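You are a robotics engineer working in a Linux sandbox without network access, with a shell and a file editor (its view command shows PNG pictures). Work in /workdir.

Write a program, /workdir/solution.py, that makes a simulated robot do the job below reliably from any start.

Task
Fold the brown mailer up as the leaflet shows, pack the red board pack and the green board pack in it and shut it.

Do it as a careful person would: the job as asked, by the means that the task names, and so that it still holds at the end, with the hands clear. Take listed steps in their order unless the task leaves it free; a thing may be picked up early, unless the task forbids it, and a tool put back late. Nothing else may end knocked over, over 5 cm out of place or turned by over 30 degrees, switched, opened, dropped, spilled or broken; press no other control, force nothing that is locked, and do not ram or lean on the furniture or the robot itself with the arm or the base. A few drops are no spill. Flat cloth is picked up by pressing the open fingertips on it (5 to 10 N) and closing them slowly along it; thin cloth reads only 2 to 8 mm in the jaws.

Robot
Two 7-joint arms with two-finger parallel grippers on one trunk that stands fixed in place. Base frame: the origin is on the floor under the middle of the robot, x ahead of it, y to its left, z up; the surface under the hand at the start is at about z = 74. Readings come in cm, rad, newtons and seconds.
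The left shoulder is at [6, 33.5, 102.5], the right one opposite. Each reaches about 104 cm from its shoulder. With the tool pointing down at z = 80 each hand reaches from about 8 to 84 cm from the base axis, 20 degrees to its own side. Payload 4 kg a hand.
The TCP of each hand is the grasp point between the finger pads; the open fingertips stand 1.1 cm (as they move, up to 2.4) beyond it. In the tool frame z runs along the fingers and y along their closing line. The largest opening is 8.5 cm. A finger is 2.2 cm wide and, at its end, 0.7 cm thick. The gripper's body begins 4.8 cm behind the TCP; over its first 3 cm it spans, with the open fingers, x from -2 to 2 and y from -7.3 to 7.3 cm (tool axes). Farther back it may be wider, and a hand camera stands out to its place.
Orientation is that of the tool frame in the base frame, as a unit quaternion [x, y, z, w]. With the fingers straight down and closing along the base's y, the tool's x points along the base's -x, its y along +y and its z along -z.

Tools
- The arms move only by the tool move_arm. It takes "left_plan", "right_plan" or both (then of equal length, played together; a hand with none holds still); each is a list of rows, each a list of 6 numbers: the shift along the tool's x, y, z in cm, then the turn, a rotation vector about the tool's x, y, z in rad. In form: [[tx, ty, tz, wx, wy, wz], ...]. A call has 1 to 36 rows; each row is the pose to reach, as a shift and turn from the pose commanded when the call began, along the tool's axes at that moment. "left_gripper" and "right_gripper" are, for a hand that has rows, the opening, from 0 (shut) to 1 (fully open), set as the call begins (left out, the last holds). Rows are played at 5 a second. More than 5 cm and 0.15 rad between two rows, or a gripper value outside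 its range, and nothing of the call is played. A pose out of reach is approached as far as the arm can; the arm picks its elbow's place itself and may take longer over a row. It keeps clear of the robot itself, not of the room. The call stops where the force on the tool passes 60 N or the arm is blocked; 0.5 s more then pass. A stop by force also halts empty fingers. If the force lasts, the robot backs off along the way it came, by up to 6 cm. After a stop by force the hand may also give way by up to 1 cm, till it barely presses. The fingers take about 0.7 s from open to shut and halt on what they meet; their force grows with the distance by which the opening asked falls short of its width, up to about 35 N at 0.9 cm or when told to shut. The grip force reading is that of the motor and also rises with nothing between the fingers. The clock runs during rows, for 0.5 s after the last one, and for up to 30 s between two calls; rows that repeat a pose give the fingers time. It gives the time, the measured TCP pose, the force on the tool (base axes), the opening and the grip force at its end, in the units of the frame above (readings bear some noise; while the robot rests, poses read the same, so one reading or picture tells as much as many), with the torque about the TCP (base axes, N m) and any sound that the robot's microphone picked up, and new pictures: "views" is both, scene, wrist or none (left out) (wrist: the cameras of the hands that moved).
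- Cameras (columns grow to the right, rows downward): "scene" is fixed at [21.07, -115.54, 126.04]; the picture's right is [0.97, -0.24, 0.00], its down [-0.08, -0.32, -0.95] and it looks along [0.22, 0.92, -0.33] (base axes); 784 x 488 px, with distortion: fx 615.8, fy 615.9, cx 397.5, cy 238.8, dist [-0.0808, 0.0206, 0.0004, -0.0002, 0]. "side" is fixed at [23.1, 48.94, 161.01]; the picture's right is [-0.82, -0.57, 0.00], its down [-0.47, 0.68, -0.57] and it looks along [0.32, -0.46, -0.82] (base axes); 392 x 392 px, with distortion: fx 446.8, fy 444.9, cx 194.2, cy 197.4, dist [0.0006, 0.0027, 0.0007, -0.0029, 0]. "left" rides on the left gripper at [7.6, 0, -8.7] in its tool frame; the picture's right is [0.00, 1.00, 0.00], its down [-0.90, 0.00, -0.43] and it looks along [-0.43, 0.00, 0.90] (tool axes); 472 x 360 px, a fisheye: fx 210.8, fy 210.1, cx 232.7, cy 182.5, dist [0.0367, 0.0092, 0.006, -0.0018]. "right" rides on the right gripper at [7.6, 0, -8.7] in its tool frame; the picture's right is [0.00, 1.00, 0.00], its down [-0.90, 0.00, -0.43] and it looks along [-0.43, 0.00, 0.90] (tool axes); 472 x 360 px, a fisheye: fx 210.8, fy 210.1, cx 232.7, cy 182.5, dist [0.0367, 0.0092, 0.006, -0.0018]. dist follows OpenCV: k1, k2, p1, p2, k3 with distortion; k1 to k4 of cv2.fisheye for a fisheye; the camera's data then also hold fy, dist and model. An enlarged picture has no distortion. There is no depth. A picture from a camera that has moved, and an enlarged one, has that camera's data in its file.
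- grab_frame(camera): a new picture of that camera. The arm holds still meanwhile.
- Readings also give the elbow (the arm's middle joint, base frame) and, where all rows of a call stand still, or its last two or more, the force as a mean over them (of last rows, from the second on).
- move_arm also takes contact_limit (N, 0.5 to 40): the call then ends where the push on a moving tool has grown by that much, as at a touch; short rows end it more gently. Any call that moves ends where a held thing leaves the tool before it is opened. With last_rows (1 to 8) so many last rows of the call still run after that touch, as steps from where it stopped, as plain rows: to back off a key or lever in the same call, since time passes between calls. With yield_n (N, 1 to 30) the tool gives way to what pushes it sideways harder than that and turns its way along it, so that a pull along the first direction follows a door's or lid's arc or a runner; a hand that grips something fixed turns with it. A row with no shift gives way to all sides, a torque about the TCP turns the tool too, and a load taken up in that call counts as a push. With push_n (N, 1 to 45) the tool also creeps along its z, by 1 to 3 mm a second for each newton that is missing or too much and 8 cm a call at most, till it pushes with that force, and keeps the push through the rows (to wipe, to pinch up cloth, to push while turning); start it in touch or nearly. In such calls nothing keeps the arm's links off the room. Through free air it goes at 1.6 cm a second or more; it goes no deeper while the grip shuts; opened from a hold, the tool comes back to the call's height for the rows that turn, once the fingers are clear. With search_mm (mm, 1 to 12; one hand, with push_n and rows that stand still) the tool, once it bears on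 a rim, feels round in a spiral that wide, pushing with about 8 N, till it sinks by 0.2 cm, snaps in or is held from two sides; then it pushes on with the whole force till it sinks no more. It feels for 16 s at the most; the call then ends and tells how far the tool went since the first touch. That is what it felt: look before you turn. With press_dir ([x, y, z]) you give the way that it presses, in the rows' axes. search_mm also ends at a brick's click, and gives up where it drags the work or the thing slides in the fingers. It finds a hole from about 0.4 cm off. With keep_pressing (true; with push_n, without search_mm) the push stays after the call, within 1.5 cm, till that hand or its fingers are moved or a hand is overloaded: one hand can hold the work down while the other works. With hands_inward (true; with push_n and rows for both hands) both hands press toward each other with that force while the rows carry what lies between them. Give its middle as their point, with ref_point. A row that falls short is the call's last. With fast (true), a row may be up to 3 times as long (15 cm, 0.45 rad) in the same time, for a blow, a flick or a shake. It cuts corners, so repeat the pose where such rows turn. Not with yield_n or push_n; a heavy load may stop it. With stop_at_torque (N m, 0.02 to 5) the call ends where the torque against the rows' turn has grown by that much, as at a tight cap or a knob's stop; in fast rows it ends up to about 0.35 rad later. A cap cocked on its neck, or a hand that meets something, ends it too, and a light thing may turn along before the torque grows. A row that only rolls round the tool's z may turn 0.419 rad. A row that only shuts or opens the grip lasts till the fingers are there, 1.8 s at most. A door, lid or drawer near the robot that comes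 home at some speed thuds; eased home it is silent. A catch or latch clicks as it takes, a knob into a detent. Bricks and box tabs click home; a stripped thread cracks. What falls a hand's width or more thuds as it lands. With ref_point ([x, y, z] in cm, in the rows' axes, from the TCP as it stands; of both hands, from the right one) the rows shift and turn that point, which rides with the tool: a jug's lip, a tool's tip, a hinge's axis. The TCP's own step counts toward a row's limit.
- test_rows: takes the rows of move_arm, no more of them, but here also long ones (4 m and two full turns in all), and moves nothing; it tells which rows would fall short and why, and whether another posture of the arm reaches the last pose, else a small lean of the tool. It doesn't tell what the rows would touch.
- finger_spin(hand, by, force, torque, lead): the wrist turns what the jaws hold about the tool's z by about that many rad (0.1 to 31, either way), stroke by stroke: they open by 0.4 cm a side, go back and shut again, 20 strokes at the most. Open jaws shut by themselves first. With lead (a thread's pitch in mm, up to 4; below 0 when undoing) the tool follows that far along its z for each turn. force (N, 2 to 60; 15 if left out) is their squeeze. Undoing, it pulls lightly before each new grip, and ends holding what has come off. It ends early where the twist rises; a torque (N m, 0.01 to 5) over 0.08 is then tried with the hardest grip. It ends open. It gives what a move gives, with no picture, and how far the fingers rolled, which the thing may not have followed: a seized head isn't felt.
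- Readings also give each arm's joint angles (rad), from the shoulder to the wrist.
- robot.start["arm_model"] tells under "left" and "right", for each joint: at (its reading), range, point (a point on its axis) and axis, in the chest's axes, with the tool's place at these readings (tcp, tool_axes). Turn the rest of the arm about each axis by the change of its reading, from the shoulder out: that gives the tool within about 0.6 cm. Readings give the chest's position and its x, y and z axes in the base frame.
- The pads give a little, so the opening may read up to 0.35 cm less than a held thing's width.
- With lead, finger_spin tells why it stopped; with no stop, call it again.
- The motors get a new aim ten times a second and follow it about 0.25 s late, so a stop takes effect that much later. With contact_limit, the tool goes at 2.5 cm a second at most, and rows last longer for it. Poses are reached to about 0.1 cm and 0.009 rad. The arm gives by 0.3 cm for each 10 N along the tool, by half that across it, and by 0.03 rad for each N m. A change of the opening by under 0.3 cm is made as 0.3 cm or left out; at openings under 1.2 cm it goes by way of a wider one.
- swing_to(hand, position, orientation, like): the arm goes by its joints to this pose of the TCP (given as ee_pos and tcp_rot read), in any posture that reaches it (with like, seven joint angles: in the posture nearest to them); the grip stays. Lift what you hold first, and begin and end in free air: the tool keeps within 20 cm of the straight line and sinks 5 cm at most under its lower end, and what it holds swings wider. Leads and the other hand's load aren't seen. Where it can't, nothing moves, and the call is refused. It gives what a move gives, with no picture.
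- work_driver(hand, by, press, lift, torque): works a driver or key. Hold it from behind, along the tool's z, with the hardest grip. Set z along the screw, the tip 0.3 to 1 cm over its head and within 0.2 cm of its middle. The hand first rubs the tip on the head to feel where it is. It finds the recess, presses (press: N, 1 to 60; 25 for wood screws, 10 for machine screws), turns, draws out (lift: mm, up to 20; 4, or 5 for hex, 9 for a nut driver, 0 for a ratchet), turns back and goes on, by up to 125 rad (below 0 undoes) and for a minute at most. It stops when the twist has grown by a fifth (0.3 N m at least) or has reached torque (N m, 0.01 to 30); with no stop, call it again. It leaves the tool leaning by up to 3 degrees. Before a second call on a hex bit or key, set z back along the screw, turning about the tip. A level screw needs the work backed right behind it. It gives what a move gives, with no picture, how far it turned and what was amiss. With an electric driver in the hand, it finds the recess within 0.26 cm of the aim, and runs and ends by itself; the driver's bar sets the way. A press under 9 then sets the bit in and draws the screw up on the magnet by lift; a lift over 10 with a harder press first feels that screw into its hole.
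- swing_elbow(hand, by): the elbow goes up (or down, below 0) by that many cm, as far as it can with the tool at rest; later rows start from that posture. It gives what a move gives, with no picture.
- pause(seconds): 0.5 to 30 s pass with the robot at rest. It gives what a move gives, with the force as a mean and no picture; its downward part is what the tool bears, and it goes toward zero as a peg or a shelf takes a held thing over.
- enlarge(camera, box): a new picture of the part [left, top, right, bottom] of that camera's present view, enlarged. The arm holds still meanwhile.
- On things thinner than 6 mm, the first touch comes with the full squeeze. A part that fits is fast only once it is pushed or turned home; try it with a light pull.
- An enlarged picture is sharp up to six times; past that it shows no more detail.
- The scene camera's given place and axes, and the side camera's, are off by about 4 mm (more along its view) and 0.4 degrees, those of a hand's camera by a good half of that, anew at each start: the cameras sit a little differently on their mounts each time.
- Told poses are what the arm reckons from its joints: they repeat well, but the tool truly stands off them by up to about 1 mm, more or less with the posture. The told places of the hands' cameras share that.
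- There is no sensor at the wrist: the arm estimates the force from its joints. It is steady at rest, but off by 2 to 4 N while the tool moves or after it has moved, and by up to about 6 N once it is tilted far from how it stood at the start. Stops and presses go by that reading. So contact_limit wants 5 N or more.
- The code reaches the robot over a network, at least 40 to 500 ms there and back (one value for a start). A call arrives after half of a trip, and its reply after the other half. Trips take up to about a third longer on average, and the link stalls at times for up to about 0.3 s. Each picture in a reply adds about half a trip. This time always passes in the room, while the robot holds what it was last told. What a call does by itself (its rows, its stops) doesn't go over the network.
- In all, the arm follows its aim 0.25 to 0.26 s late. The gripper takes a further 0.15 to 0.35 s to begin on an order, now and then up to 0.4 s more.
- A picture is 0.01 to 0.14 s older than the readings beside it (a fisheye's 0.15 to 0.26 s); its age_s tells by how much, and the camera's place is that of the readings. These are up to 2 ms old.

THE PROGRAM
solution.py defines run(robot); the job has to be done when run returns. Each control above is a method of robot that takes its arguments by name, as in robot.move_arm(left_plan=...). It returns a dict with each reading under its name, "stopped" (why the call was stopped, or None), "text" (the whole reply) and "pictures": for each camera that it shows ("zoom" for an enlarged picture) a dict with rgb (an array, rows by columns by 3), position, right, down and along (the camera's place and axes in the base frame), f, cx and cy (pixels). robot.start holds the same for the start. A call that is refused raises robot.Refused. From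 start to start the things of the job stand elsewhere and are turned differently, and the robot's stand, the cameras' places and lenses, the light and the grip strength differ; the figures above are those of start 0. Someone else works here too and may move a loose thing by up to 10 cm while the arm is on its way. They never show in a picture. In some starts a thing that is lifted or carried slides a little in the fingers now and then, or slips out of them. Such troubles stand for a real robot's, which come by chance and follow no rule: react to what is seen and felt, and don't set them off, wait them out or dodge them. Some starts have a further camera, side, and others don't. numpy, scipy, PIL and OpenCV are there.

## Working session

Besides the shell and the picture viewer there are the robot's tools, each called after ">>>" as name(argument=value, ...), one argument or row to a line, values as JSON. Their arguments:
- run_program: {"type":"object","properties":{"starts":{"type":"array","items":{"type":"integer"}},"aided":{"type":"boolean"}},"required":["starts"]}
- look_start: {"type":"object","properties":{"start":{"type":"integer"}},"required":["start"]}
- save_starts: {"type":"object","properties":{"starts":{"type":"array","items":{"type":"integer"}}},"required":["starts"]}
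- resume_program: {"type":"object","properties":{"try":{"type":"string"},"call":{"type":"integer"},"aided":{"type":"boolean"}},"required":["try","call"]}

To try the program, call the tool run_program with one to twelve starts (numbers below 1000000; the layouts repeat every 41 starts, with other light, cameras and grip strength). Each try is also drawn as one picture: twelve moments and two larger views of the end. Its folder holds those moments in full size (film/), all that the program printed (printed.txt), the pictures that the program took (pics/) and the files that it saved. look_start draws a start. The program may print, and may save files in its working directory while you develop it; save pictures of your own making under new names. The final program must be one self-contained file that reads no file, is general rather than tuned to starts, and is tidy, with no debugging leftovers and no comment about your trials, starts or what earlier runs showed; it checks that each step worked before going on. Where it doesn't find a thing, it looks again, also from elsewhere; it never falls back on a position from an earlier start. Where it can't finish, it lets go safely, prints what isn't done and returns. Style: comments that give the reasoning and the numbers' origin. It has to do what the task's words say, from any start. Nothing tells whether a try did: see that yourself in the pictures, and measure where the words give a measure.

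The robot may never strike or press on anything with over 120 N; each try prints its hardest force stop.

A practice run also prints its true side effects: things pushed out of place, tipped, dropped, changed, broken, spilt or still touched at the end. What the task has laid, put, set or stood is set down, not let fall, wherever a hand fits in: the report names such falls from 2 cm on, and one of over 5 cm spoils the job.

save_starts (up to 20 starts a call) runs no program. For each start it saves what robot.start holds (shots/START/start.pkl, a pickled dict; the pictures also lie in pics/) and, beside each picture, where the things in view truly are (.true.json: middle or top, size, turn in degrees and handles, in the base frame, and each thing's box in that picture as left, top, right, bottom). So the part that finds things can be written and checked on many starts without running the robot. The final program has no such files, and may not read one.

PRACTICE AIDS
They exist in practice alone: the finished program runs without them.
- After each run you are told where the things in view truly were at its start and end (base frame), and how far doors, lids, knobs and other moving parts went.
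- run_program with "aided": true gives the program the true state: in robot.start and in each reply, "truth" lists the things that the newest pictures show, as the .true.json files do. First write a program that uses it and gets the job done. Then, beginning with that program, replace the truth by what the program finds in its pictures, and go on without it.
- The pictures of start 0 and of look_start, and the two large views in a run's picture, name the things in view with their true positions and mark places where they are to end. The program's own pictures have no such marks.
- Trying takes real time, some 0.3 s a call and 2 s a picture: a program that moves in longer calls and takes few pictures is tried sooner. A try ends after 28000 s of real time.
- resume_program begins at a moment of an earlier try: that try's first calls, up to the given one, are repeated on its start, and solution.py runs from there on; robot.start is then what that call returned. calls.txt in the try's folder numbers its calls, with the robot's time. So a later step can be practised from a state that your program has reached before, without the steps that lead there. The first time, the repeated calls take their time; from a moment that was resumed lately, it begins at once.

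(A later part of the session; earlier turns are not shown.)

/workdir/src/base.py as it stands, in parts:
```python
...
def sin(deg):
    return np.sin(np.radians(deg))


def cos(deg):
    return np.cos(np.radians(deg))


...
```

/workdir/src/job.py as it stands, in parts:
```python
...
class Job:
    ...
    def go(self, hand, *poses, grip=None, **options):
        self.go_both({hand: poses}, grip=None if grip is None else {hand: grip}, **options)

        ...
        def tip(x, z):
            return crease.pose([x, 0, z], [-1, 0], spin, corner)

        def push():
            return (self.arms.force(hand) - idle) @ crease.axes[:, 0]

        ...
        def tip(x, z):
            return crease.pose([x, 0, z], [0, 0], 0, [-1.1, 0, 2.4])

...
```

View /workdir/pics/ov.png

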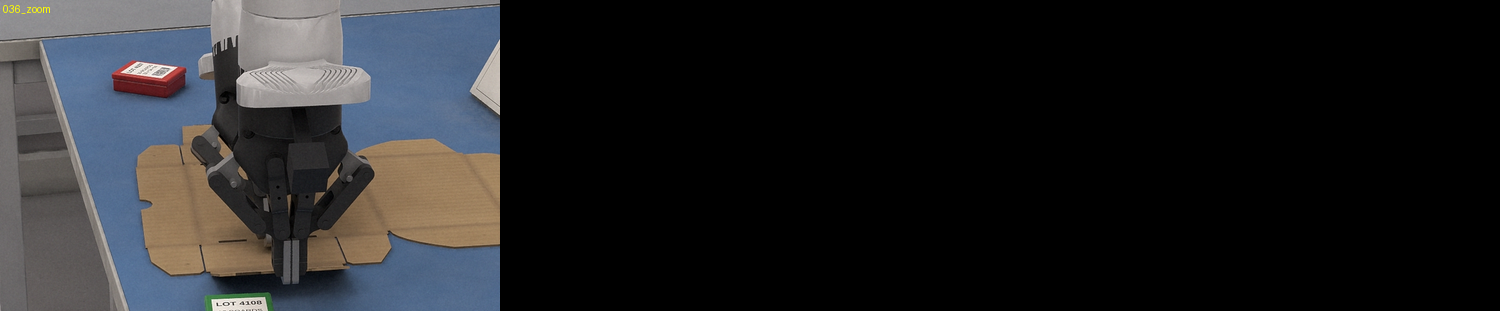

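```bash
cd /workdir && cat src/base.py && cat mk.sh lg z.py
```

```text
import re

import numpy as np
import cv2
from scipy.spatial.transform import Rotation as Rot

HANDS = ('left', 'right')
OTHER = {'left': 'right', 'right': 'left'}
SIDE = {'left': 1, 'right': -1}
MID_SPIN = {'left': -50, 'right': 50}
FULL_OPEN = 8.5
UP = np.array([0.0, 0.0, 1.0])


def unit(v):
    v = np.asarray(v, float)
    return v / np.linalg.norm(v)


def turn(axis, deg):
    return Rot.from_rotvec(unit(axis) * np.radians(deg)).as_matrix()


def sin(deg):
    return np.sin(np.radians(deg))


def cos(deg):
    return np.cos(np.radians(deg))


def wrap(deg, middle=0.0):
    return (deg - middle + 180) % 360 - 180 + middle


def bearing(v):
    return np.degrees(np.arctan2(v[1], v[0]))


def heading(deg):
    return np.array([cos(deg), sin(deg)])


def attitude(lean, spin):
    """Tool axes. From fingers-down with the camera toward the bearing `spin`, the hand's
    body is leant along the level vector `lean`, whose length is the angle in degrees."""
    tilt = Rot.from_rotvec(np.radians([-lean[1], lean[0], 0])).as_matrix()
    return tilt @ turn(UP, spin) @ np.diag([1.0, -1.0, -1.0])


def lean_and_spin(axes, hand):
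    """The inverse of attitude, with the spin counted within the range of that hand's last joint."""
    back = -axes[:, 2]
    lean = heading(bearing(back)) * np.degrees(np.arccos(np.clip(back[2], -1, 1)))
    camera = Rot.from_rotvec(np.radians([lean[1], -lean[0], 0])).apply(axes[:, 0])
    return np.append(lean, wrap(bearing(camera), MID_SPIN[hand]))


def tip_length(opening):
    """How far the fingertips stand beyond the TCP: they swing on 5.75 cm links, 1.1 cm open, 2.4 cm shut."""
    return np.sqrt(5.75**2 - (opening / 2 - 0.55)**2) - 3.3


def project(cam, pts):
    """Pixels (n, 2) of base-frame points, and which of them lie in the picture."""
    d = np.asarray(pts, float) - np.asarray(cam['position'])
    x, y, z = d @ np.asarray(cam['right']), d @ np.asarray(cam['down']), d @ np.asarray(cam['along'])
    k = cam.get('dist')
    if cam.get('model') == 'fisheye' and k is not None:
        r = np.hypot(x, y) + 1e-9
        t = np.arctan2(r, z)
        s = t * (1 + k[0] * t**2 + k[1] * t**4 + k[2] * t**6 + k[3] * t**8) / r
        a, b, ok = x * s, y * s, t < 1.05
    else:
        ok = z > 1
        a, b = x / np.maximum(z, 1), y / np.maximum(z, 1)
        r2 = a * a + b * b
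        if k is not None and len(k) == 5:
            ok = ok & (r2 < 1.0)
            g = 1 + k[0] * r2 + k[1] * r2**2 + k[4] * r2**3
            a, b = (a * g + 2 * k[2] * a * b + k[3] * (r2 + 2 * a * a),
                    b * g + k[2] * (r2 + 2 * b * b) + 2 * k[3] * a * b)
    px = np.stack([cam['cx'] + cam['f'] * a, cam['cy'] + cam.get('fy', cam['f']) * b], -1)
    h, w = cam['rgb'].shape[:2]
    return px, ok & (px[..., 0] > 0) & (px[..., 0] < w - 1) & (px[..., 1] > 0) & (px[..., 1] < h - 1)


class Frame:
    def __init__(self, origin, yaw):
        self.origin, self.yaw, self.axes = np.array(origin, float), yaw, turn(UP, yaw)

    def at(self, local):
        return self.origin + np.asarray(local, float) @ self.axes.T

    def local(self, point):
        return (np.asarray(point, float) - self.origin) @ self.axes

    def sub(self, origin, yaw):
        return Frame(self.at(origin), self.yaw + yaw)

    def pose(self, place, lean, spin, point=(0, 0, 2.4)):
        """The tool pose that puts `point` (tool axes; the shut fingertips if left out) at `place`."""
        axes = self.axes @ attitude(lean, spin)
        return self.at(place) - axes @ np.asarray(point, float), axes


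class Arms:
    def __init__(self, robot):
        self.robot = robot
        self.last = robot.start
        self.pose = {}
        self.sync()

    def measured(self, hand):
        return (np.array(self.last[hand + '_ee_pos'], float),
                Rot.from_quat(self.last[hand + '_tcp_rot']).as_matrix())

    def force(self, hand):
        return np.array(self.last[hand + '_wrist_force'], float)

    def opening(self, hand):
        return self.last[hand + '_opening']

    def sync(self, hands=HANDS):
        for hand in hands:
            self.pose[hand] = self.measured(hand)

    def rows(self, paths, step, swing):
        rows = {h: [] for h in paths}
        now = {h: self.pose[h] for h in paths}
        for i in range(max(len(p) for p in paths.values())):
            goal = {h: p[min(i, len(p) - 1)] for h, p in paths.items()}
            ends = {h: (lean_and_spin(now[h][1], h), lean_and_spin(goal[h][1], h)) for h in paths}

            def between(h, t):
                a = ends[h][0] + t * (ends[h][1] - ends[h][0])
                return now[h][0] + t * (goal[h][0] - now[h][0]), attitude(a[:2], a[2])

            n = 1
            for h in paths:
                rate = max(Rot.from_matrix(between(h, t)[1].T @ between(h, t + 0.05)[1]).magnitude() / 0.05
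                           for t in (0, 0.5, 0.95))
                n = max(n, int(np.ceil(max(np.linalg.norm(goal[h][0] - now[h][0]) / step, rate / swing))))
            for h in paths:
                rows[h] += [between(h, k / n) for k in range(1, n + 1)]
            now = goal
        return rows

    def move(self, paths, step=4.5, swing=0.14, grip=None, hold=0, carrying=False, **options):
        """Takes the hands through their lists of poses, in step. Returns why it ended early, or None."""
        rows = {h: r + r[-1:] * hold for h, r in self.rows(paths, step, swing).items()}
        total, i = len(next(iter(rows.values()))), 0
        while i < total:
            n = min(36, total - i)
            plans = {}
            for h in rows:
                p0, r0 = self.pose[h]
                plans[h] = [list(r0.T @ (p - p0)) + list(Rot.from_matrix(r0.T @ r).as_rotvec())
                            for p, r in rows[h][i:i + n]]
                n = min([n] + [k for k, row in enumerate(plans[h]) if np.linalg.norm(row[3:]) > 2.0])
            args = {h + '_plan': [[float(x) for x in row] for row in plans[h][:n]] for h in plans}
            if grip and i == 0:
                args.update({h + '_gripper': float(np.clip(g / FULL_OPEN, 0, 1)) for h, g in grip.items()})
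            self.last = self.robot.move_arm(**args, **options)
            why = self.last['stopped'] or ('short' if 'as far as the arm can' in self.last['text'] else None)
            if why and 'left the tool' in why and not carrying:
                for h in HANDS:
                    if h in rows or h in why:
                        rows.setdefault(h, [self.pose[h]] * total)
                        self.sync([h])
                i, grip = min(i + int(re.search(r'row (\d+)', why).group(1)) - 1, total - 1), None
                continue
            if why:
                self.sync(rows)
                return why
            i += n
            for h in rows:
                self.pose[h] = rows[h][i - 1]
        return None
cd /workdir; cat src/base.py src/job.py src/dev.py src/exp.py > solution.py; python3 -c "import solution"
#!/bin/bash
cd /workdir; if [ -z "$1" -o "$1" = - ]; then d=$(ls -d runs/* | sort -t/ -k2 -n | tail -1); else d=$(ls -d runs/$(printf %03d $1)_*); fi; cat $d/log.txt | sed 's/; the commanded pose now lies.*got//; s/the force on the tool changed by as much as was asked/CONTACT/; s/ move / /; s/ o0.0 / /g; s/ t0 / /' | if [ -z "$2" ]; then sed 's/L\[[^]]*\] f/L/; s/R\[[^]]*\] f/R/'; else cat; fi
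from viz import *
import sys
# usage: z.py [run|-] [cols] [width] [first] [last]
a=sys.argv[1:]
d=sorted(glob.glob('runs/*'))[-1] if not a or a[0]=='-' else glob.glob(f'runs/{int(a[0]):03d}_*')[0]
f=sorted(glob.glob(d+'/pics/*zoom.png'))
cols=int(a[1]) if len(a)>1 else 3; w=int(a[2]) if len(a)>2 else 500
if len(a)>3: f=f[int(a[3]):int(a[4]) if len(a)>4 else None]
print(d,len(f)); sheet(f,cols,w)
```

```bash
cd /workdir && cat src/job.py && cat src/dev.py && cat src/exp.py && cat viz.py summ.py && ls runs
```

```text
CARD = 0.16
HAND_BALLS = np.array([[0, 0, 0.5, 1.5], [0, 3, -5, 3], [0, -3, -5, 3], [0, 0, -10, 4.8], [0, 0, -16, 4.8],
                       [0, 0, -23, 5], [0, 0, -31, 6], [7.6, 0, -8.7, 2.6], [6, 0, -17, 4.5], [-4.8, 0, -10, 2.8]])


class Trouble(Exception):
    pass


def arm_shape(hand, pose):
    """Balls (x, y, z, radius) round the hand and forearm, and the distance from shoulder to wrist."""
    p, axes = pose
    shoulder = np.array([6, 33.5 * SIDE[hand], 102.5])
    wrist = p - 31 * axes[:, 2]
    span = np.linalg.norm(wrist - shoulder)
    along = (wrist - shoulder) / span
    a = min((42.1**2 - 31.4**2 + span**2) / (2 * span), 42.1)
    elbow = shoulder + a * along + np.sqrt(42.1**2 - a * a) * unit(UP - along * along[2])
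    forearm = [np.append(wrist + t * (elbow - wrist), 5.5) for t in (0.25, 0.5, 0.75, 1)]
    return np.vstack([np.column_stack([p + HAND_BALLS[:, :3] @ axes.T, HAND_BALLS[:, 3]]), forearm]), span


def clearance(a, b):
    return (np.linalg.norm(a[:, None, :3] - b[None, :, :3], axis=2) - a[:, None, 3] - b[None, :, 3]).min()


def raised(pose, by):
    return pose[0] + by * UP, pose[1]


def backed(pose, by):
    return pose[0] - by * pose[1][:, 2], pose[1]


class Job:
    def __init__(self, robot):
        self.robot = robot
        self.arms = Arms(robot)
        self.table = 74.0
        self.box = None

    def go(self, hand, *poses, grip=None, **options):
        self.go_both({hand: poses}, grip=None if grip is None else {hand: grip}, **options)

    def go_both(self, paths, **options):
        why = self.arms.move(paths, **options)
        if why:
            raise Trouble(why)

    def travel(self, goals, over, grip=None):
        """Free-air moves: up to the height `over`, across, and down to the goals."""
        paths = {}
        for hand, goal in goals.items():
            now = self.arms.pose[hand]
            paths[hand] = [raised(p, max(0, self.table + over + 2.4 - p[0][2])) for p in (now, goal)] + [goal]
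        self.go_both(paths, grip=grip, hold=1)
        self.arms.sync(goals)

    def rest(self, hand):
        return Frame([0, 0, self.table], 0).pose([50, 26 * SIDE[hand], 20], [0, 0], 30 * SIDE[hand])

    def hold_pose(self, frame, place, lean, spin):
        """Shut fingers with their lowest corner on the card at `place`."""
        axes = attitude(lean, spin)
        low = [-1.1 * np.sign(axes[2, 0]), -0.35 * np.sign(axes[2, 1]), 2.4]
        return frame.pose([place[0], place[1], CARD], lean, spin, low)

    def press(self, hand, pose, force=20):
        self.go(hand, raised(pose, 0.3), raised(pose, -0.3), step=0.7)
        for _ in range(3):
            missing = force - self.arms.force(hand)[2]
            if abs(missing) < 4:
                return
            self.go(hand, raised(self.arms.pose[hand], -missing / 18), step=0.5)
        raise Trouble('no hold on the card')

    def flick(self, hand, crease, width, spin):
        """crease: frame on the crease with x toward the free edge."""
        corner = [-1.1 * cos(spin), 0, 2.4]

        def tip(x, z):
            return crease.pose([x, 0, z], [-1, 0], spin, corner)

        def push():
            return (self.arms.force(hand) - idle) @ crease.axes[:, 0]

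        for attempt in range(4):
            self.go(hand, tip(width + 0.8, 0.6))
            idle = self.arms.force(hand)
            self.go(hand, tip(width + 0.8, -0.25), step=0.5)
            p, axes = self.arms.measured(hand)
            floor = max(crease.local(p + axes @ corner)[2], -0.15)
            r = width - 0.5
            self.go(hand, tip(width + 0.3, floor - 0.12), tip(r, floor - 0.12), step=0.5)
            for _ in range(3):
                if push() > 8:
                    break
                r -= min(0.3, (10.5 - push()) / 22)
                self.go(hand, tip(r, floor - 0.12))
            self.go(hand, *[tip(r * cos(a), floor - 0.08 + (r - a / 300) * sin(a)) for a in (3, 7, 12, 18, 25, 32, 40, 48, 56)])
            held = push() > 3.5
            self.go(hand, tip(width - 0.8, 3.6), tip(width + 0.8, 2.5))
            if held:
                return
        raise Trouble('a flap does not come off the table')

    def turn_blank(self, goal):
        box = self.box
        side = -1 if cos(box.yaw) > 0 else 1
        swing = wrap(goal.yaw - box.yaw)
        crease = box.sub([14.01 * side, 0, 0], 90 - 90 * side)
        best = None
        for hand in HANDS:
            holder = OTHER[hand]
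            for spin in (0, 180):
                work = crease.pose([4, 0, 0], [0, 0], spin, [-1.1 * cos(spin), 0, 2.4])
                for grip_spin in (90, -90):
                    grip = crease.pose([0.8, 0, 2.5], [15, 0], grip_spin)
                    first = wrap(crease.yaw + grip_spin - MID_SPIN[hand])
                    twist = max(abs(first), abs(first + swing), abs(wrap(crease.yaw + spin - MID_SPIN[hand])))
                    shapes = [arm_shape(hand, p) for p in (work, grip)]
                    if twist > 150 or max(s[1] for s in shapes) > 72:
                        continue
                    balls = np.vstack([s[0] for s in shapes])
                    for toward in range(90, 271, 15):
                        for lean in (25, 35):
                            for off in (-70, -35, 0, 35, 70):
                                if abs(wrap(crease.yaw + toward + off - MID_SPIN[holder])) > 140:
                                    continue
                                hold = self.hold_pose(crease, [-4.3, 0], lean * heading(toward), toward + off)
                                shape, span = arm_shape(holder, hold)
                                score = min(clearance(balls, shape), 72 - span, 5) - 0.01 * twist - 0.02 * lean
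                                if best is None or score > best[0]:
                                    best = score, hand, spin, grip_spin, hold, (toward, lean, off, span, clearance(balls, shape))
        _, hand, spin, grip_spin, hold, info = best
        self.robot.log(best[:4], info)
        holder = OTHER[hand]
        self.travel({holder: raised(hold, 1.5), hand: crease.pose([6.5, 0, 2], [0, 0], spin)}, 8,
                    grip={hand: 0, holder: 0})
        self.press(holder, hold)
        self.flick(hand, crease, 4.54, spin)
        gap = 2.0
        lower = [0, gap / 2 * sin(grip_spin), tip_length(gap)]

        def scoop(x, z, lean):
            return crease.pose([x, 0, z], [lean, 0], grip_spin, lower)

        self.go(hand, scoop(6, 3.5, 10), scoop(5.6, 1.5, 32), scoop(5.2, 0.22, 32), grip=gap)
        self.go(hand, scoop(3.8, 0.22, 32), scoop(2.8, 0.7, 38), scoop(1.7, 1.7, 35), scoop(0.55, 2.4, 15), step=0.8)
        self.robot.snap(crease.origin)
        pinch = crease.pose([0.47, 0, 2.4], [15, 0], grip_spin)
        self.go(hand, pinch, grip=0, hold=3, step=0.4)
        self.go(holder, raised(hold, 2), raised(hold, 10), self.rest(holder))
        pivot = np.array([0, 5.5, 0])
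        local = box.local(pinch[0]), box.axes.T @ pinch[1]
        path = []
        for yaw in box.yaw + np.linspace(0, swing, int(abs(swing) / 7) + 2):
            frame = Frame(goal.at(pivot), yaw).sub(-pivot, 0)
            path.append((frame.at(local[0]), frame.axes @ local[1]))
        self.go(hand, *path, step=2.5)
        self.go(hand, path[-1], grip=3.5, hold=2)
        self.go(hand, backed(path[-1], 5))
        self.creased = side

    def front_wall(self):
        box = self.box
        hand = 'left' if box.origin[1] > 0 else 'right'
        holder, s = OTHER[hand], SIDE[hand]
        crease = box.sub([2.6 * s, -5.6, 0], -90)
        hold = self.hold_pose(box, [2 * s, 4.5], [-18 * s, 22], 90 + 90 * s)
        self.travel({holder: raised(hold, 1.5), hand: crease.pose([6.6, 0, 2], [0, 0], 0)}, 8,
                    grip={hand: 0, holder: 0})
        self.press(holder, hold)
        self.flick(hand, crease, 4.63, 0)

        def tip(x, z):
            return crease.pose([x, 0, z], [0, 0], 0, [-1.1, 0, 2.4])

        self.go(hand, tip(5.3, 0.2), tip(4.35, 0.2), *[tip(4.4 * cos(a), 4.4 * sin(a) - 0.8) for a in (20, 30, 40, 50)],
                tip(1.5, 2.9), *[tip(3.3 * cos(a) + 0.08, 3.3 * sin(a) + 0.1) for a in (90, 105, 120, 133, 143)], step=1, hold=2)
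        self.go(hand, tip(-1.2, 3.6), tip(1, 4), tip(2.8, 4), tip(3, 7), step=1.5)

    def back_wall(self):
        box = self.box
        s = -self.creased
        holder = 'left' if s > 0 else 'right'
        hand = OTHER[holder]
        crease = box.sub([4.3 * s, 5.65, 0], 90)
        hold = self.hold_pose(box, [13 * s, -1.5], [35 * s, 0], 90 - 90 * s)
        spin = 90 * SIDE[hand]
        back = [0, -0.7 * sin(spin), 2.3]

        def tip(x, z, lean):
            return crease.pose([x, 0, z], [lean, 0], spin, back)

        def under(a, lean):
            r = 19.7 - max(a, 0) / 100
            return tip(r * cos(a) - 2 * sin(lean), r * sin(a) - 2 * cos(lean), lean)

        self.travel({holder: raised(hold, 1.5), hand: tip(22, 2, 35)}, 8, grip={hand: 0, holder: 0})
        self.press(holder, hold)
        self.go(hand, tip(21.5, -3, 35), under(-4, 35), step=2)
        self.go(hand, under(0, 35), under(10, 40), under(20, 45), under(30, 48), step=2)
        self.robot.snap(crease.origin + 5 * UP, half=22)
        self.go(hand, under(40, 50), under(50, 52), under(60, 55), under(66, 57), step=2)
        self.go(hand, tip(4.6, 9, 57), tip(1.2, 3.5, 57), step=2)
        self.robot.snap(crease.origin + 5 * UP, half=22)
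        self.go(hand, *[tip(3.3 * cos(a) + 0.08, 3.3 * sin(a) + 0.1, lean)
                        for a, lean in ((90, 50), (105, 42), (120, 35), (133, 28), (143, 25))], hold=2)
        self.robot.snap(crease.origin + 5 * UP, half=22)
        self.go(hand, tip(-1.2, 3.3, 40), tip(1, 3.3, 55), tip(5, 4, 55), step=1.5)
        self.go_both({hand: [tip(14, 8, 45)], holder: [raised(hold, 1), backed(raised(hold, 1), 8)]})

import json as _json
SHORT={'front wall':'F','back wall':'B','lid':'L','tuck flap':'T','left back ear':'lbe','left front ear':'lfe','right back ear':'rbe','right front ear':'rfe',
 'left outer wall':'lo','left wall top':'lt','left inner wall':'li','right outer wall':'ro','right wall top':'rt','right inner wall':'ri','left lid wing':'lw','right lid wing':'rw'}
class Dev:
    """Wraps the robot and logs each call."""
    def __init__(s,robot):
        s._r=robot; s.start=robot.start; s.Refused=robot.Refused; s.n=0; s.f=open('log.txt','w'); s.tag=''; s.truth={}
        s.last=robot.start; s.note(robot.start,'start')
    def log(s,*a):
        print(*a,file=s.f); s.f.flush()
    def note(s,r,name):
        T={t['name']:t for t in r.get('truth',[])}; s.truth.update(T)
        line=f"{s.n} {name[:4]} {s.tag} "
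        if 'left_ee_pos' in r:
            s.last=r
            for h in HANDS: line+=f"{h[0].upper()}{np.round(r[h+'_ee_pos'],1).tolist()} f{np.round(r[h+'_wrist_force']).astype(int).tolist()} o{r[h+'_opening']} "
            if 'brown mailer' in T: m=T['brown mailer']; line+=f"| {m['centre']} y{m['yaw']:.0f} t{m['tilt']} "
            line+=' '.join(f"{v}{T['brown mailer '+k]['now']:.0f}" for k,v in SHORT.items() if 'brown mailer '+k in T and abs(T['brown mailer '+k]['now'])>0.5)
            ex=[l for l in r['text'].split('\n') if not l.startswith(('time_s','left_','right_','chest','left joints allow','right joints allow'))]
            s.log(line.replace(', ',','),*ex)
        with open('truth.jsonl','a') as f: f.write(_json.dumps({'n':s.n,'tag':s.tag,'truth':r.get('truth',[]),'r':{k:v for k,v in r.items() if k.startswith(('left_','right_','time'))}})+'\n')
    def __getattr__(s,name):
        fn=getattr(s._r,name)
        def call(**kw):
            r=fn(**kw); s.n+=1; s.note(r,name); return r
        return call
    def snap(s,P,cam='scene',half=16):
        c=s.cams[cam]; px,_=project(c,np.array([P],float)); x,y=px[0]
        w=c['f']*half/np.linalg.norm(np.array(P)-c['position']); H,W=c['rgb'].shape[:2]; h=w*H/W
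        x=np.clip(x,w,W-w); y=np.clip(y,h,H-h)
        return s.enlarge(camera=cam,box=[int(x-w),int(y-h),int(x+w),int(y+h)])
    def getcams(s):
        s.cams={}
        for c in ('scene','side'):
            if c in s.start.get('pictures',{}): s.cams[c]=s.start['pictures'][c]
            else:
                try: s.cams[c]=s.grab_frame(camera=c)['pictures'][c]
                except s.Refused: pass

def true_frame(robot):
    T={t['name'][13:]:t for t in robot.last['truth'] if t['name'].startswith('brown mailer')}
    a=[];b=[]
    if '' in T: a.append((0,0)); b.append(T['']['centre'][:2])
    if 'inside' in T: a.append((0,0.4)); b.append(T['inside']['top'][:2])
    for k,p in (('front wall',(0,-5.6)),('back wall',(0,5.62)),('left outer wall',(-8.84,0)),('right outer wall',(8.84,0))):
        if k in T: a.append(p); b.append(T[k]['pivot'][:2])
    for k,p in (('left wall top',(-13.53,0)),('right wall top',(13.53,0)),('left inner wall',(-14.01,0)),('right inner wall',(14.01,0)),('lid',(0,10.3))):
        if k in T and abs(T[k]['pivot'][2]-74.1)<0.15: a.append(p); b.append(T[k]['pivot'][:2])
    a=np.array(a,float);b=np.array(b,float); ca=a.mean(0);cb=b.mean(0)
    za=(a-ca)@[1,1j]; zb=(b-cb)@[1,1j]; w=(zb*za.conj()).sum()
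    if '' in T: w+=30*np.exp(1j*np.radians(T['']['yaw']))
    w/=abs(w); c=cb@[1,1j]-w*(ca@[1,1j])
    return Frame([c.real,c.imag,74],np.degrees(np.angle(w)))
def run(robot):
    robot=Dev(robot); robot.getcams()
    J=Job(robot)
    def step(name,*a):
        robot.tag=name[:9]; J.box=true_frame(robot); getattr(J,name)(*a)
    try:
        step('turn_blank',Frame([50,0,74],90))
        J.travel({h:J.rest(h) for h in HANDS},8)
        step('front_wall')
        J.travel({h:J.rest(h) for h in HANDS},8)
        step('back_wall')
    except Trouble as e: robot.log('TROUBLE',e)
    robot.snap(J.box.origin+5*UP,half=22)
import json,glob,sys,numpy as np,cv2
from PIL import Image
sys.path.insert(0,'/workdir/src')
from base import *
def load(f):
    c=json.load(open(f[:-4]+'.json')); c['rgb']=np.array(Image.open(f).convert('RGB')); return c
def rect(cam,c,yaw,ur,vr,res,z):
    u=np.arange(ur[0],ur[1],res); v=np.arange(vr[1],vr[0],-res)
    U,V=np.meshgrid(u,v); a=np.radians(yaw)
    P=np.stack([c[0]+U*np.cos(a)-V*np.sin(a),c[1]+U*np.sin(a)+V*np.cos(a),U*0+z],-1)
    px,ok=project(cam,P)
    im=cv2.remap(cam['rgb'],px[...,0].astype('f'),px[...,1].astype('f'),cv2.INTER_CUBIC); im[~ok]=0
    return im
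def sheet(files,cols,w,out='/workdir/pics/ov.png'):
    ims=[Image.open(f).convert('RGB') if isinstance(f,str) else Image.fromarray(f) for f in files]
    h=max(int(w*i.size[1]/i.size[0]) for i in ims)
    W=Image.new('RGB',(w*cols,h*((len(ims)+cols-1)//cols)))
    from PIL import ImageDraw
    for i,im in enumerate(ims):
        im=im.resize((w,int(w*im.size[1]/im.size[0])),Image.LANCZOS)
        if isinstance(files[i],str): ImageDraw.Draw(im).text((3,3),files[i].split('/')[-1][:-4],fill=(255,255,0))
        W.paste(im,((i%cols)*w,(i//cols)*h))
    W.save(out)
import json,glob,sys,pickle,numpy as np,os
def truth(s):
    T={}
    for f in glob.glob(f'shots/{s}/pics/*.true.json'):
        for t in json.load(open(f))['things']: T[t['name']]=t
    return T
if __name__=='__main__':
  names=set()
  for s in sorted(map(int,os.listdir('shots'))):
    T=truth(s); names|=set(T)
    m=T['brown mailer']; d=pickle.load(open(f'shots/{s}/start.pkl','rb'))
    print(s,m['centre'],m['size'],m['yaw'],'|',[(k[:5],T[k]['centre'][:2],T[k]['size'],T[k]['yaw']) for k in T if 'mailer' not in k],list(d['pictures'])[3:])
  print(sorted(names))
002_start1
003_start0
004_start0
005_start0
006_start0
007_start0
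008_start0
009_start0
010_start0
011_start0
```

View /workdir/start0/pics/000_scene.png

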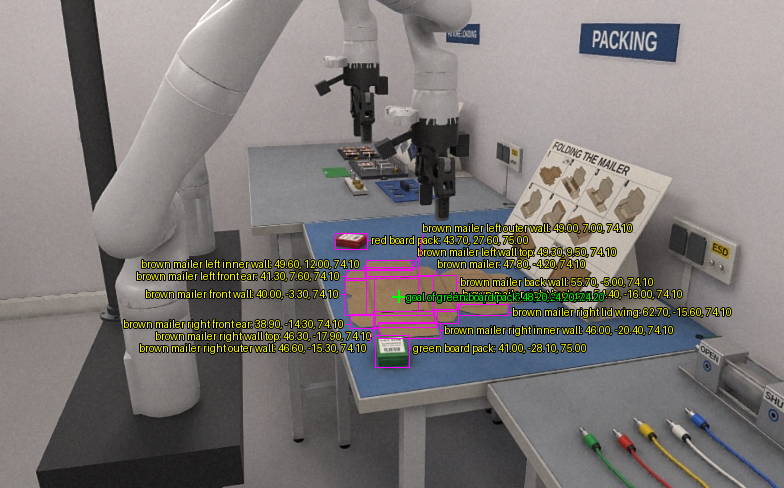

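```bash
cd /workdir && python3 - <<'E'
s=open('src/job.py').read()
old=s[s.index("            self.go(hand, *[tip(r * cos(a), floor - 0.08"):s.index("            self.go(hand, tip(width - 0.8, 3.6)")]
new='''            arc = [tip(r * cos(a), floor - 0.08 + (r - a / 300) * sin(a)) for a in (3, 7, 12, 18, 25, 32, 40, 48, 56)]
            self.go(hand, *arc[:5])
            held = push() > 3.5
            self.go(hand, *arc[5:])
'''
s=s.replace(old,new)
open('src/job.py','w').write(s)
E
./lg 11 | head -20; sh mk.sh
```

```text
0 star  L[0,0,0] o8.5 R[0,0,0] o8.5 | [47.8,-4.2,74.1] y-96 
(np.float64(-0.7755924898049144), 'right', 0, -90) (180, 35, 0, np.float64(51.78095233923635), np.float64(1.387491872055839))
1 turn_blan L[1,0,-1] R[-1,0,1] | [47.8,-4.2,74.1] y-96 
2 turn_blan L[2,1,0] R[-2,0,1] | [47.8,-4.2,74.1] y-96 
3 turn_blan L[1,0,-1] R[0,0,1] | [47.8,-4.2,74.1] y-96 
4 turn_blan L[-1,2,4] R[0,0,1] | [47.8,-4.2,74.1] y-96 
5 turn_blan L[-4,6,17] R[0,0,1] | [47.8,-4.2,74.1] y-96 
6 turn_blan L[-4,6,17] R[-1,-1,0] | [47.8,-4.2,74.1] y-96 
7 turn_blan L[-4,6,17] R[-2,-1,4] | [47.8,-4.2,74.1] y-96 
8 turn_blan L[-4,6,17] R[-3,-9,4] | [47.8,-4.2,74.1] y-96 
9 turn_blan L[-4,6,17] R[-4,-2,0] | [47.8,-4.2,74.1] y-96 rt13 ri50
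10 turn_blan L[-4,6,17] R[0,0,2] | [47.8,-4.2,74.1] y-96 ri22
11 turn_blan L[-4,6,17] R[-2,1,2] | [47.9,-4.2,74.1] y-96 ri22
12 turn_blan L[-4,6,17] R[-2,0,6] | [47.9,-4.2,74.1] y-96 ri22
13 turn_blan L[-3,6,17] R[-2,-7,5] | [47.9,-4.2,74.1] y-96 ri22
14 turn_blan L[-3,6,17] R[-2,-9,5] | [47.9,-4.2,74.1] y-96 ri22
15 turn_blan L[-3,6,17] R[0,-2,-1] | [47.9,-4.2,74.1] y-96 rt12 ri51
16 turn_blan L[-3,6,18] R[-2,0,-1] | [47.9,-4.2,74.1] y-96 ri24
17 turn_blan L[-3,5,17] R[-2,1,0] | [47.9,-4.2,74.1] y-96 ri24
18 turn_blan L[-2,5,17] R[-4,1,6] | [47.9,-4.2,74.1] y-96 ri24
```

>>> run_program(
  starts=[0],
  aided=true,
)

```text
start 0: the program ran to its end; ended at 52 s after 21 calls; force stops 0; side effects: pk box right inner is still touched; picture: runs/012_start0/film.png
truly, at the start (base frame, cm): brown mailer middle [47.8, -4.2, 74.1], turned -96.0 degrees; red board pack middle [43.7, 27.6, 75.0], turned 54.0 degrees; brown mailer inside top [48.2, -4.2, 74.2], turned -96.0 degrees; green board pack middle [41.0, -28.1, 75.0], turned -8.0 degrees; brown mailer right inner wall middle [46.0, -20.4, 74.1], turned to 0.0 degrees (shut 90.0, open 0.0); brown mailer right wall top middle [46.3, -17.9, 74.1], turned to 0.0 degrees (shut 90.0, open 0.0); brown mailer right outer wall middle [46.6, -15.3, 74.1], turned to -0.0 degrees (shut 90.0, open 0.0); brown mailer right back ear middle [54.4, -16.0, 74.1], turned to 0.0 degrees (shut 90.0, open 0.0); brown mailer right front ear middle [38.9, -14.3, 74.1], turned to -0.0 degrees (shut 90.0, open 0.0); brown mailer right lid wing middle [62.7, -15.6, 74.1], turned to 0.0 degrees (shut 90.0, open 0.0); brown mailer back wall middle [55.7, -5.0, 74.1], turned to -0.0 degrees (shut 90.0, open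 0.0); brown mailer left inner wall middle [49.6, 12.0, 74.1], turned to 0.0 degrees (shut 90.0, open 0.0); brown mailer left front ear middle [41.3, 7.6, 74.1], turned to -0.0 degrees (shut 90.0, open 0.0); brown mailer left wall top middle [49.3, 9.5, 74.1], turned to 0.0 degrees (shut 90.0, open 0.0); brown mailer left outer wall middle [49.0, 7.0, 74.1], turned to -0.0 degrees (shut 90.0, open 0.0); brown mailer front wall middle [40.0, -3.3, 74.1], turned to 0.0 degrees (shut 90.0, open 0.0)
truly, at the end (base frame, cm): brown mailer middle [49.6, 2.2, 74.1], turned 114.0 degrees; red board pack middle [43.7, 27.6, 75.0], turned 54.0 degrees; brown mailer inside top [49.2, 2.0, 74.2], turned 114.0 degrees; green board pack middle [41.0, -28.1, 75.0], turned -8.0 degrees; brown mailer right inner wall middle [43.5, 15.5, 76.5], turned to 57.3 degrees (shut 90.0, open 0.0); brown mailer right wall top middle [43.9, 14.7, 74.2], turned to 17.4 degrees (shut 90.0, open 0.0); brown mailer right outer wall middle [45.0, 12.4, 74.1], turned to -0.1 degrees (shut 90.0, open 0.0); brown mailer right back ear middle [37.9, 9.0, 74.1], turned to 0.2 degrees (shut 90.0, open 0.0); brown mailer right front ear middle [52.1, 15.4, 74.2], turned to 0.2 degrees (shut 90.0, open 0.0); brown mailer right lid wing middle [30.9, 4.4, 74.1], turned to 0.2 degrees (shut 90.0, open 0.0); brown mailer back wall middle [42.3, -1.1, 74.1], turned to 0.2 degrees (shut 90.0, open 0.0); brown mailer front wall middle [56.8, 5.4, 74.2], turned to 0.3 degrees (shut 90.0, open 0.0); brown mailer lid middle [35.2, -4.4, 74.1], turned to 0.0 degrees (shut 90.0, open 0.0); brown mailer left outer wall middle [54.2, -8.0, 74.1], turned to 0.0 degrees (shut 90.0, open 0.0); brown mailer left back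 ear middle [47.0, -11.1, 74.1], turned to 0.1 degrees (shut 90.0, open 0.0); brown mailer left front ear middle [61.2, -4.6, 74.2], turned to 0.1 degrees (shut 90.0, open 0.0)
truly, parts that move: brown mailer right inner wall turns from 90 (shut) to 0 (open) degrees: 0 at the start, 0 to 57.3 on the way, 57.3 at the end; brown mailer right wall top turns from 90 (shut) to 0 (open) degrees: 0 at the start, -0.1 to 22.5 on the way, 17.4 at the end; brown mailer right outer wall turns from 90 (shut) to 0 (open) degrees: -0 at the start, -0.1 to 0.6 on the way, -0.1 at the end; brown mailer right back ear turns from 90 (shut) to 0 (open) degrees: 0 at the start, 0 to 0.2 on the way, 0.2 at the end; brown mailer right front ear turns from 90 (shut) to 0 (open) degrees: -0 at the start, -0 to 0.2 on the way, 0.2 at the end; brown mailer right lid wing turns from 90 (shut) to 0 (open) degrees: 0 at the start, 0 to 0.2 on the way, 0.2 at the end; brown mailer back wall turns from 90 (shut) to 0 (open) degrees: -0 at the start, -0 to 0.2 on the way, 0.2 at the end; brown mailer left inner wall turns from 90 (shut) to 0 (open) degrees: 0 at the start, 0 to 0 on the way, -0 at the end
```

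```bash
cd /workdir && ./lg - x | tail -14
```

```text
7 turn_blan L[46.9,-13.4,76.7] f[-2,5,18] R[45.6,-24.4,76.4] f[-2,0,4] | [47.8,-4.2,74.1] y-96 
8 turn_blan L[46.9,-13.4,76.7] f[-2,6,18] R[45.7,-23.7,76.4] f[-2,-10,3] | [47.8,-4.2,74.1] y-96 
9 turn_blan L[46.9,-13.4,76.7] f[-3,6,18] R[45.7,-23.4,78.0] f[-2,-12,2] | [47.8,-4.2,74.1] y-96 rt9 ri11
10 turn_blan L[46.9,-13.4,76.7] f[-2,6,18] R[46.0,-21.4,79.6] f[-3,-2,-1] | [47.8,-4.2,74.1] y-96 rt12 ri49
11 turn_blan L[46.9,-13.4,76.7] f[-2,5,19] R[45.7,-24.3,79.0] f[-1,0,1] | [47.8,-4.2,74.1] y-96 ri22
12 turn_blan L[46.9,-13.4,76.7] f[-2,5,18] R[45.6,-24.0,79.4] f[-1,0,0] o1.99 | [47.8,-4.2,74.1] y-96 ri22
13 turn_blan L[46.9,-13.4,76.7] f[-2,5,18] R[45.7,-23.7,79.9] f[-2,0,-1] o1.99 | [47.8,-4.2,74.1] y-96 ri22
14 turn_blan L[46.9,-13.4,76.7] f[-2,5,18] R[45.6,-23.6,76.9] f[-2,0,1] o1.99 | [47.8,-4.2,74.1] y-96 ri20
15 turn_blan L[46.9,-13.4,76.7] f[-2,5,18] R[46.2,-18.3,79.0] f[-3,-2,-1] o1.99 | [47.9,-4.2,74.1] y-96 rt22 ri55
17 turn_blan L[46.9,-13.5,76.7] f[-2,5,18] R[46.2,-19.2,78.8] f[-2,-3,0] o0.2 | [47.9,-4.2,74.1] y-96 rt22 ri53
18 turn_blan L[50.0,26.0,96.5] f[2,-1,0] R[46.2,-19.1,78.8] f[-2,-1,0] o0.2 | [47.8,-4.0,74.1] y-96 ro1 rt19 ri55
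19 turn_blan L[50.0,25.9,96.5] f[1,-1,0] R[33.5,11.9,78.8] f[-4,-1,3] o0.2 | [47.1,4.9,74.1] y153 rt18 ri57
20 turn_blan L[50.0,25.9,96.5] f[1,-1,0] R[43.2,16.0,78.8] f[-3,-1,2] o0.2 | [49.6,2.2,74.1] y114 rt17 ri57 right hand out of reach, approached as far as the arm can: row 6 (row 6: the arm would meet the other arm; short by 1.0 cm and 0.07 rad)
TROUBLE short
```

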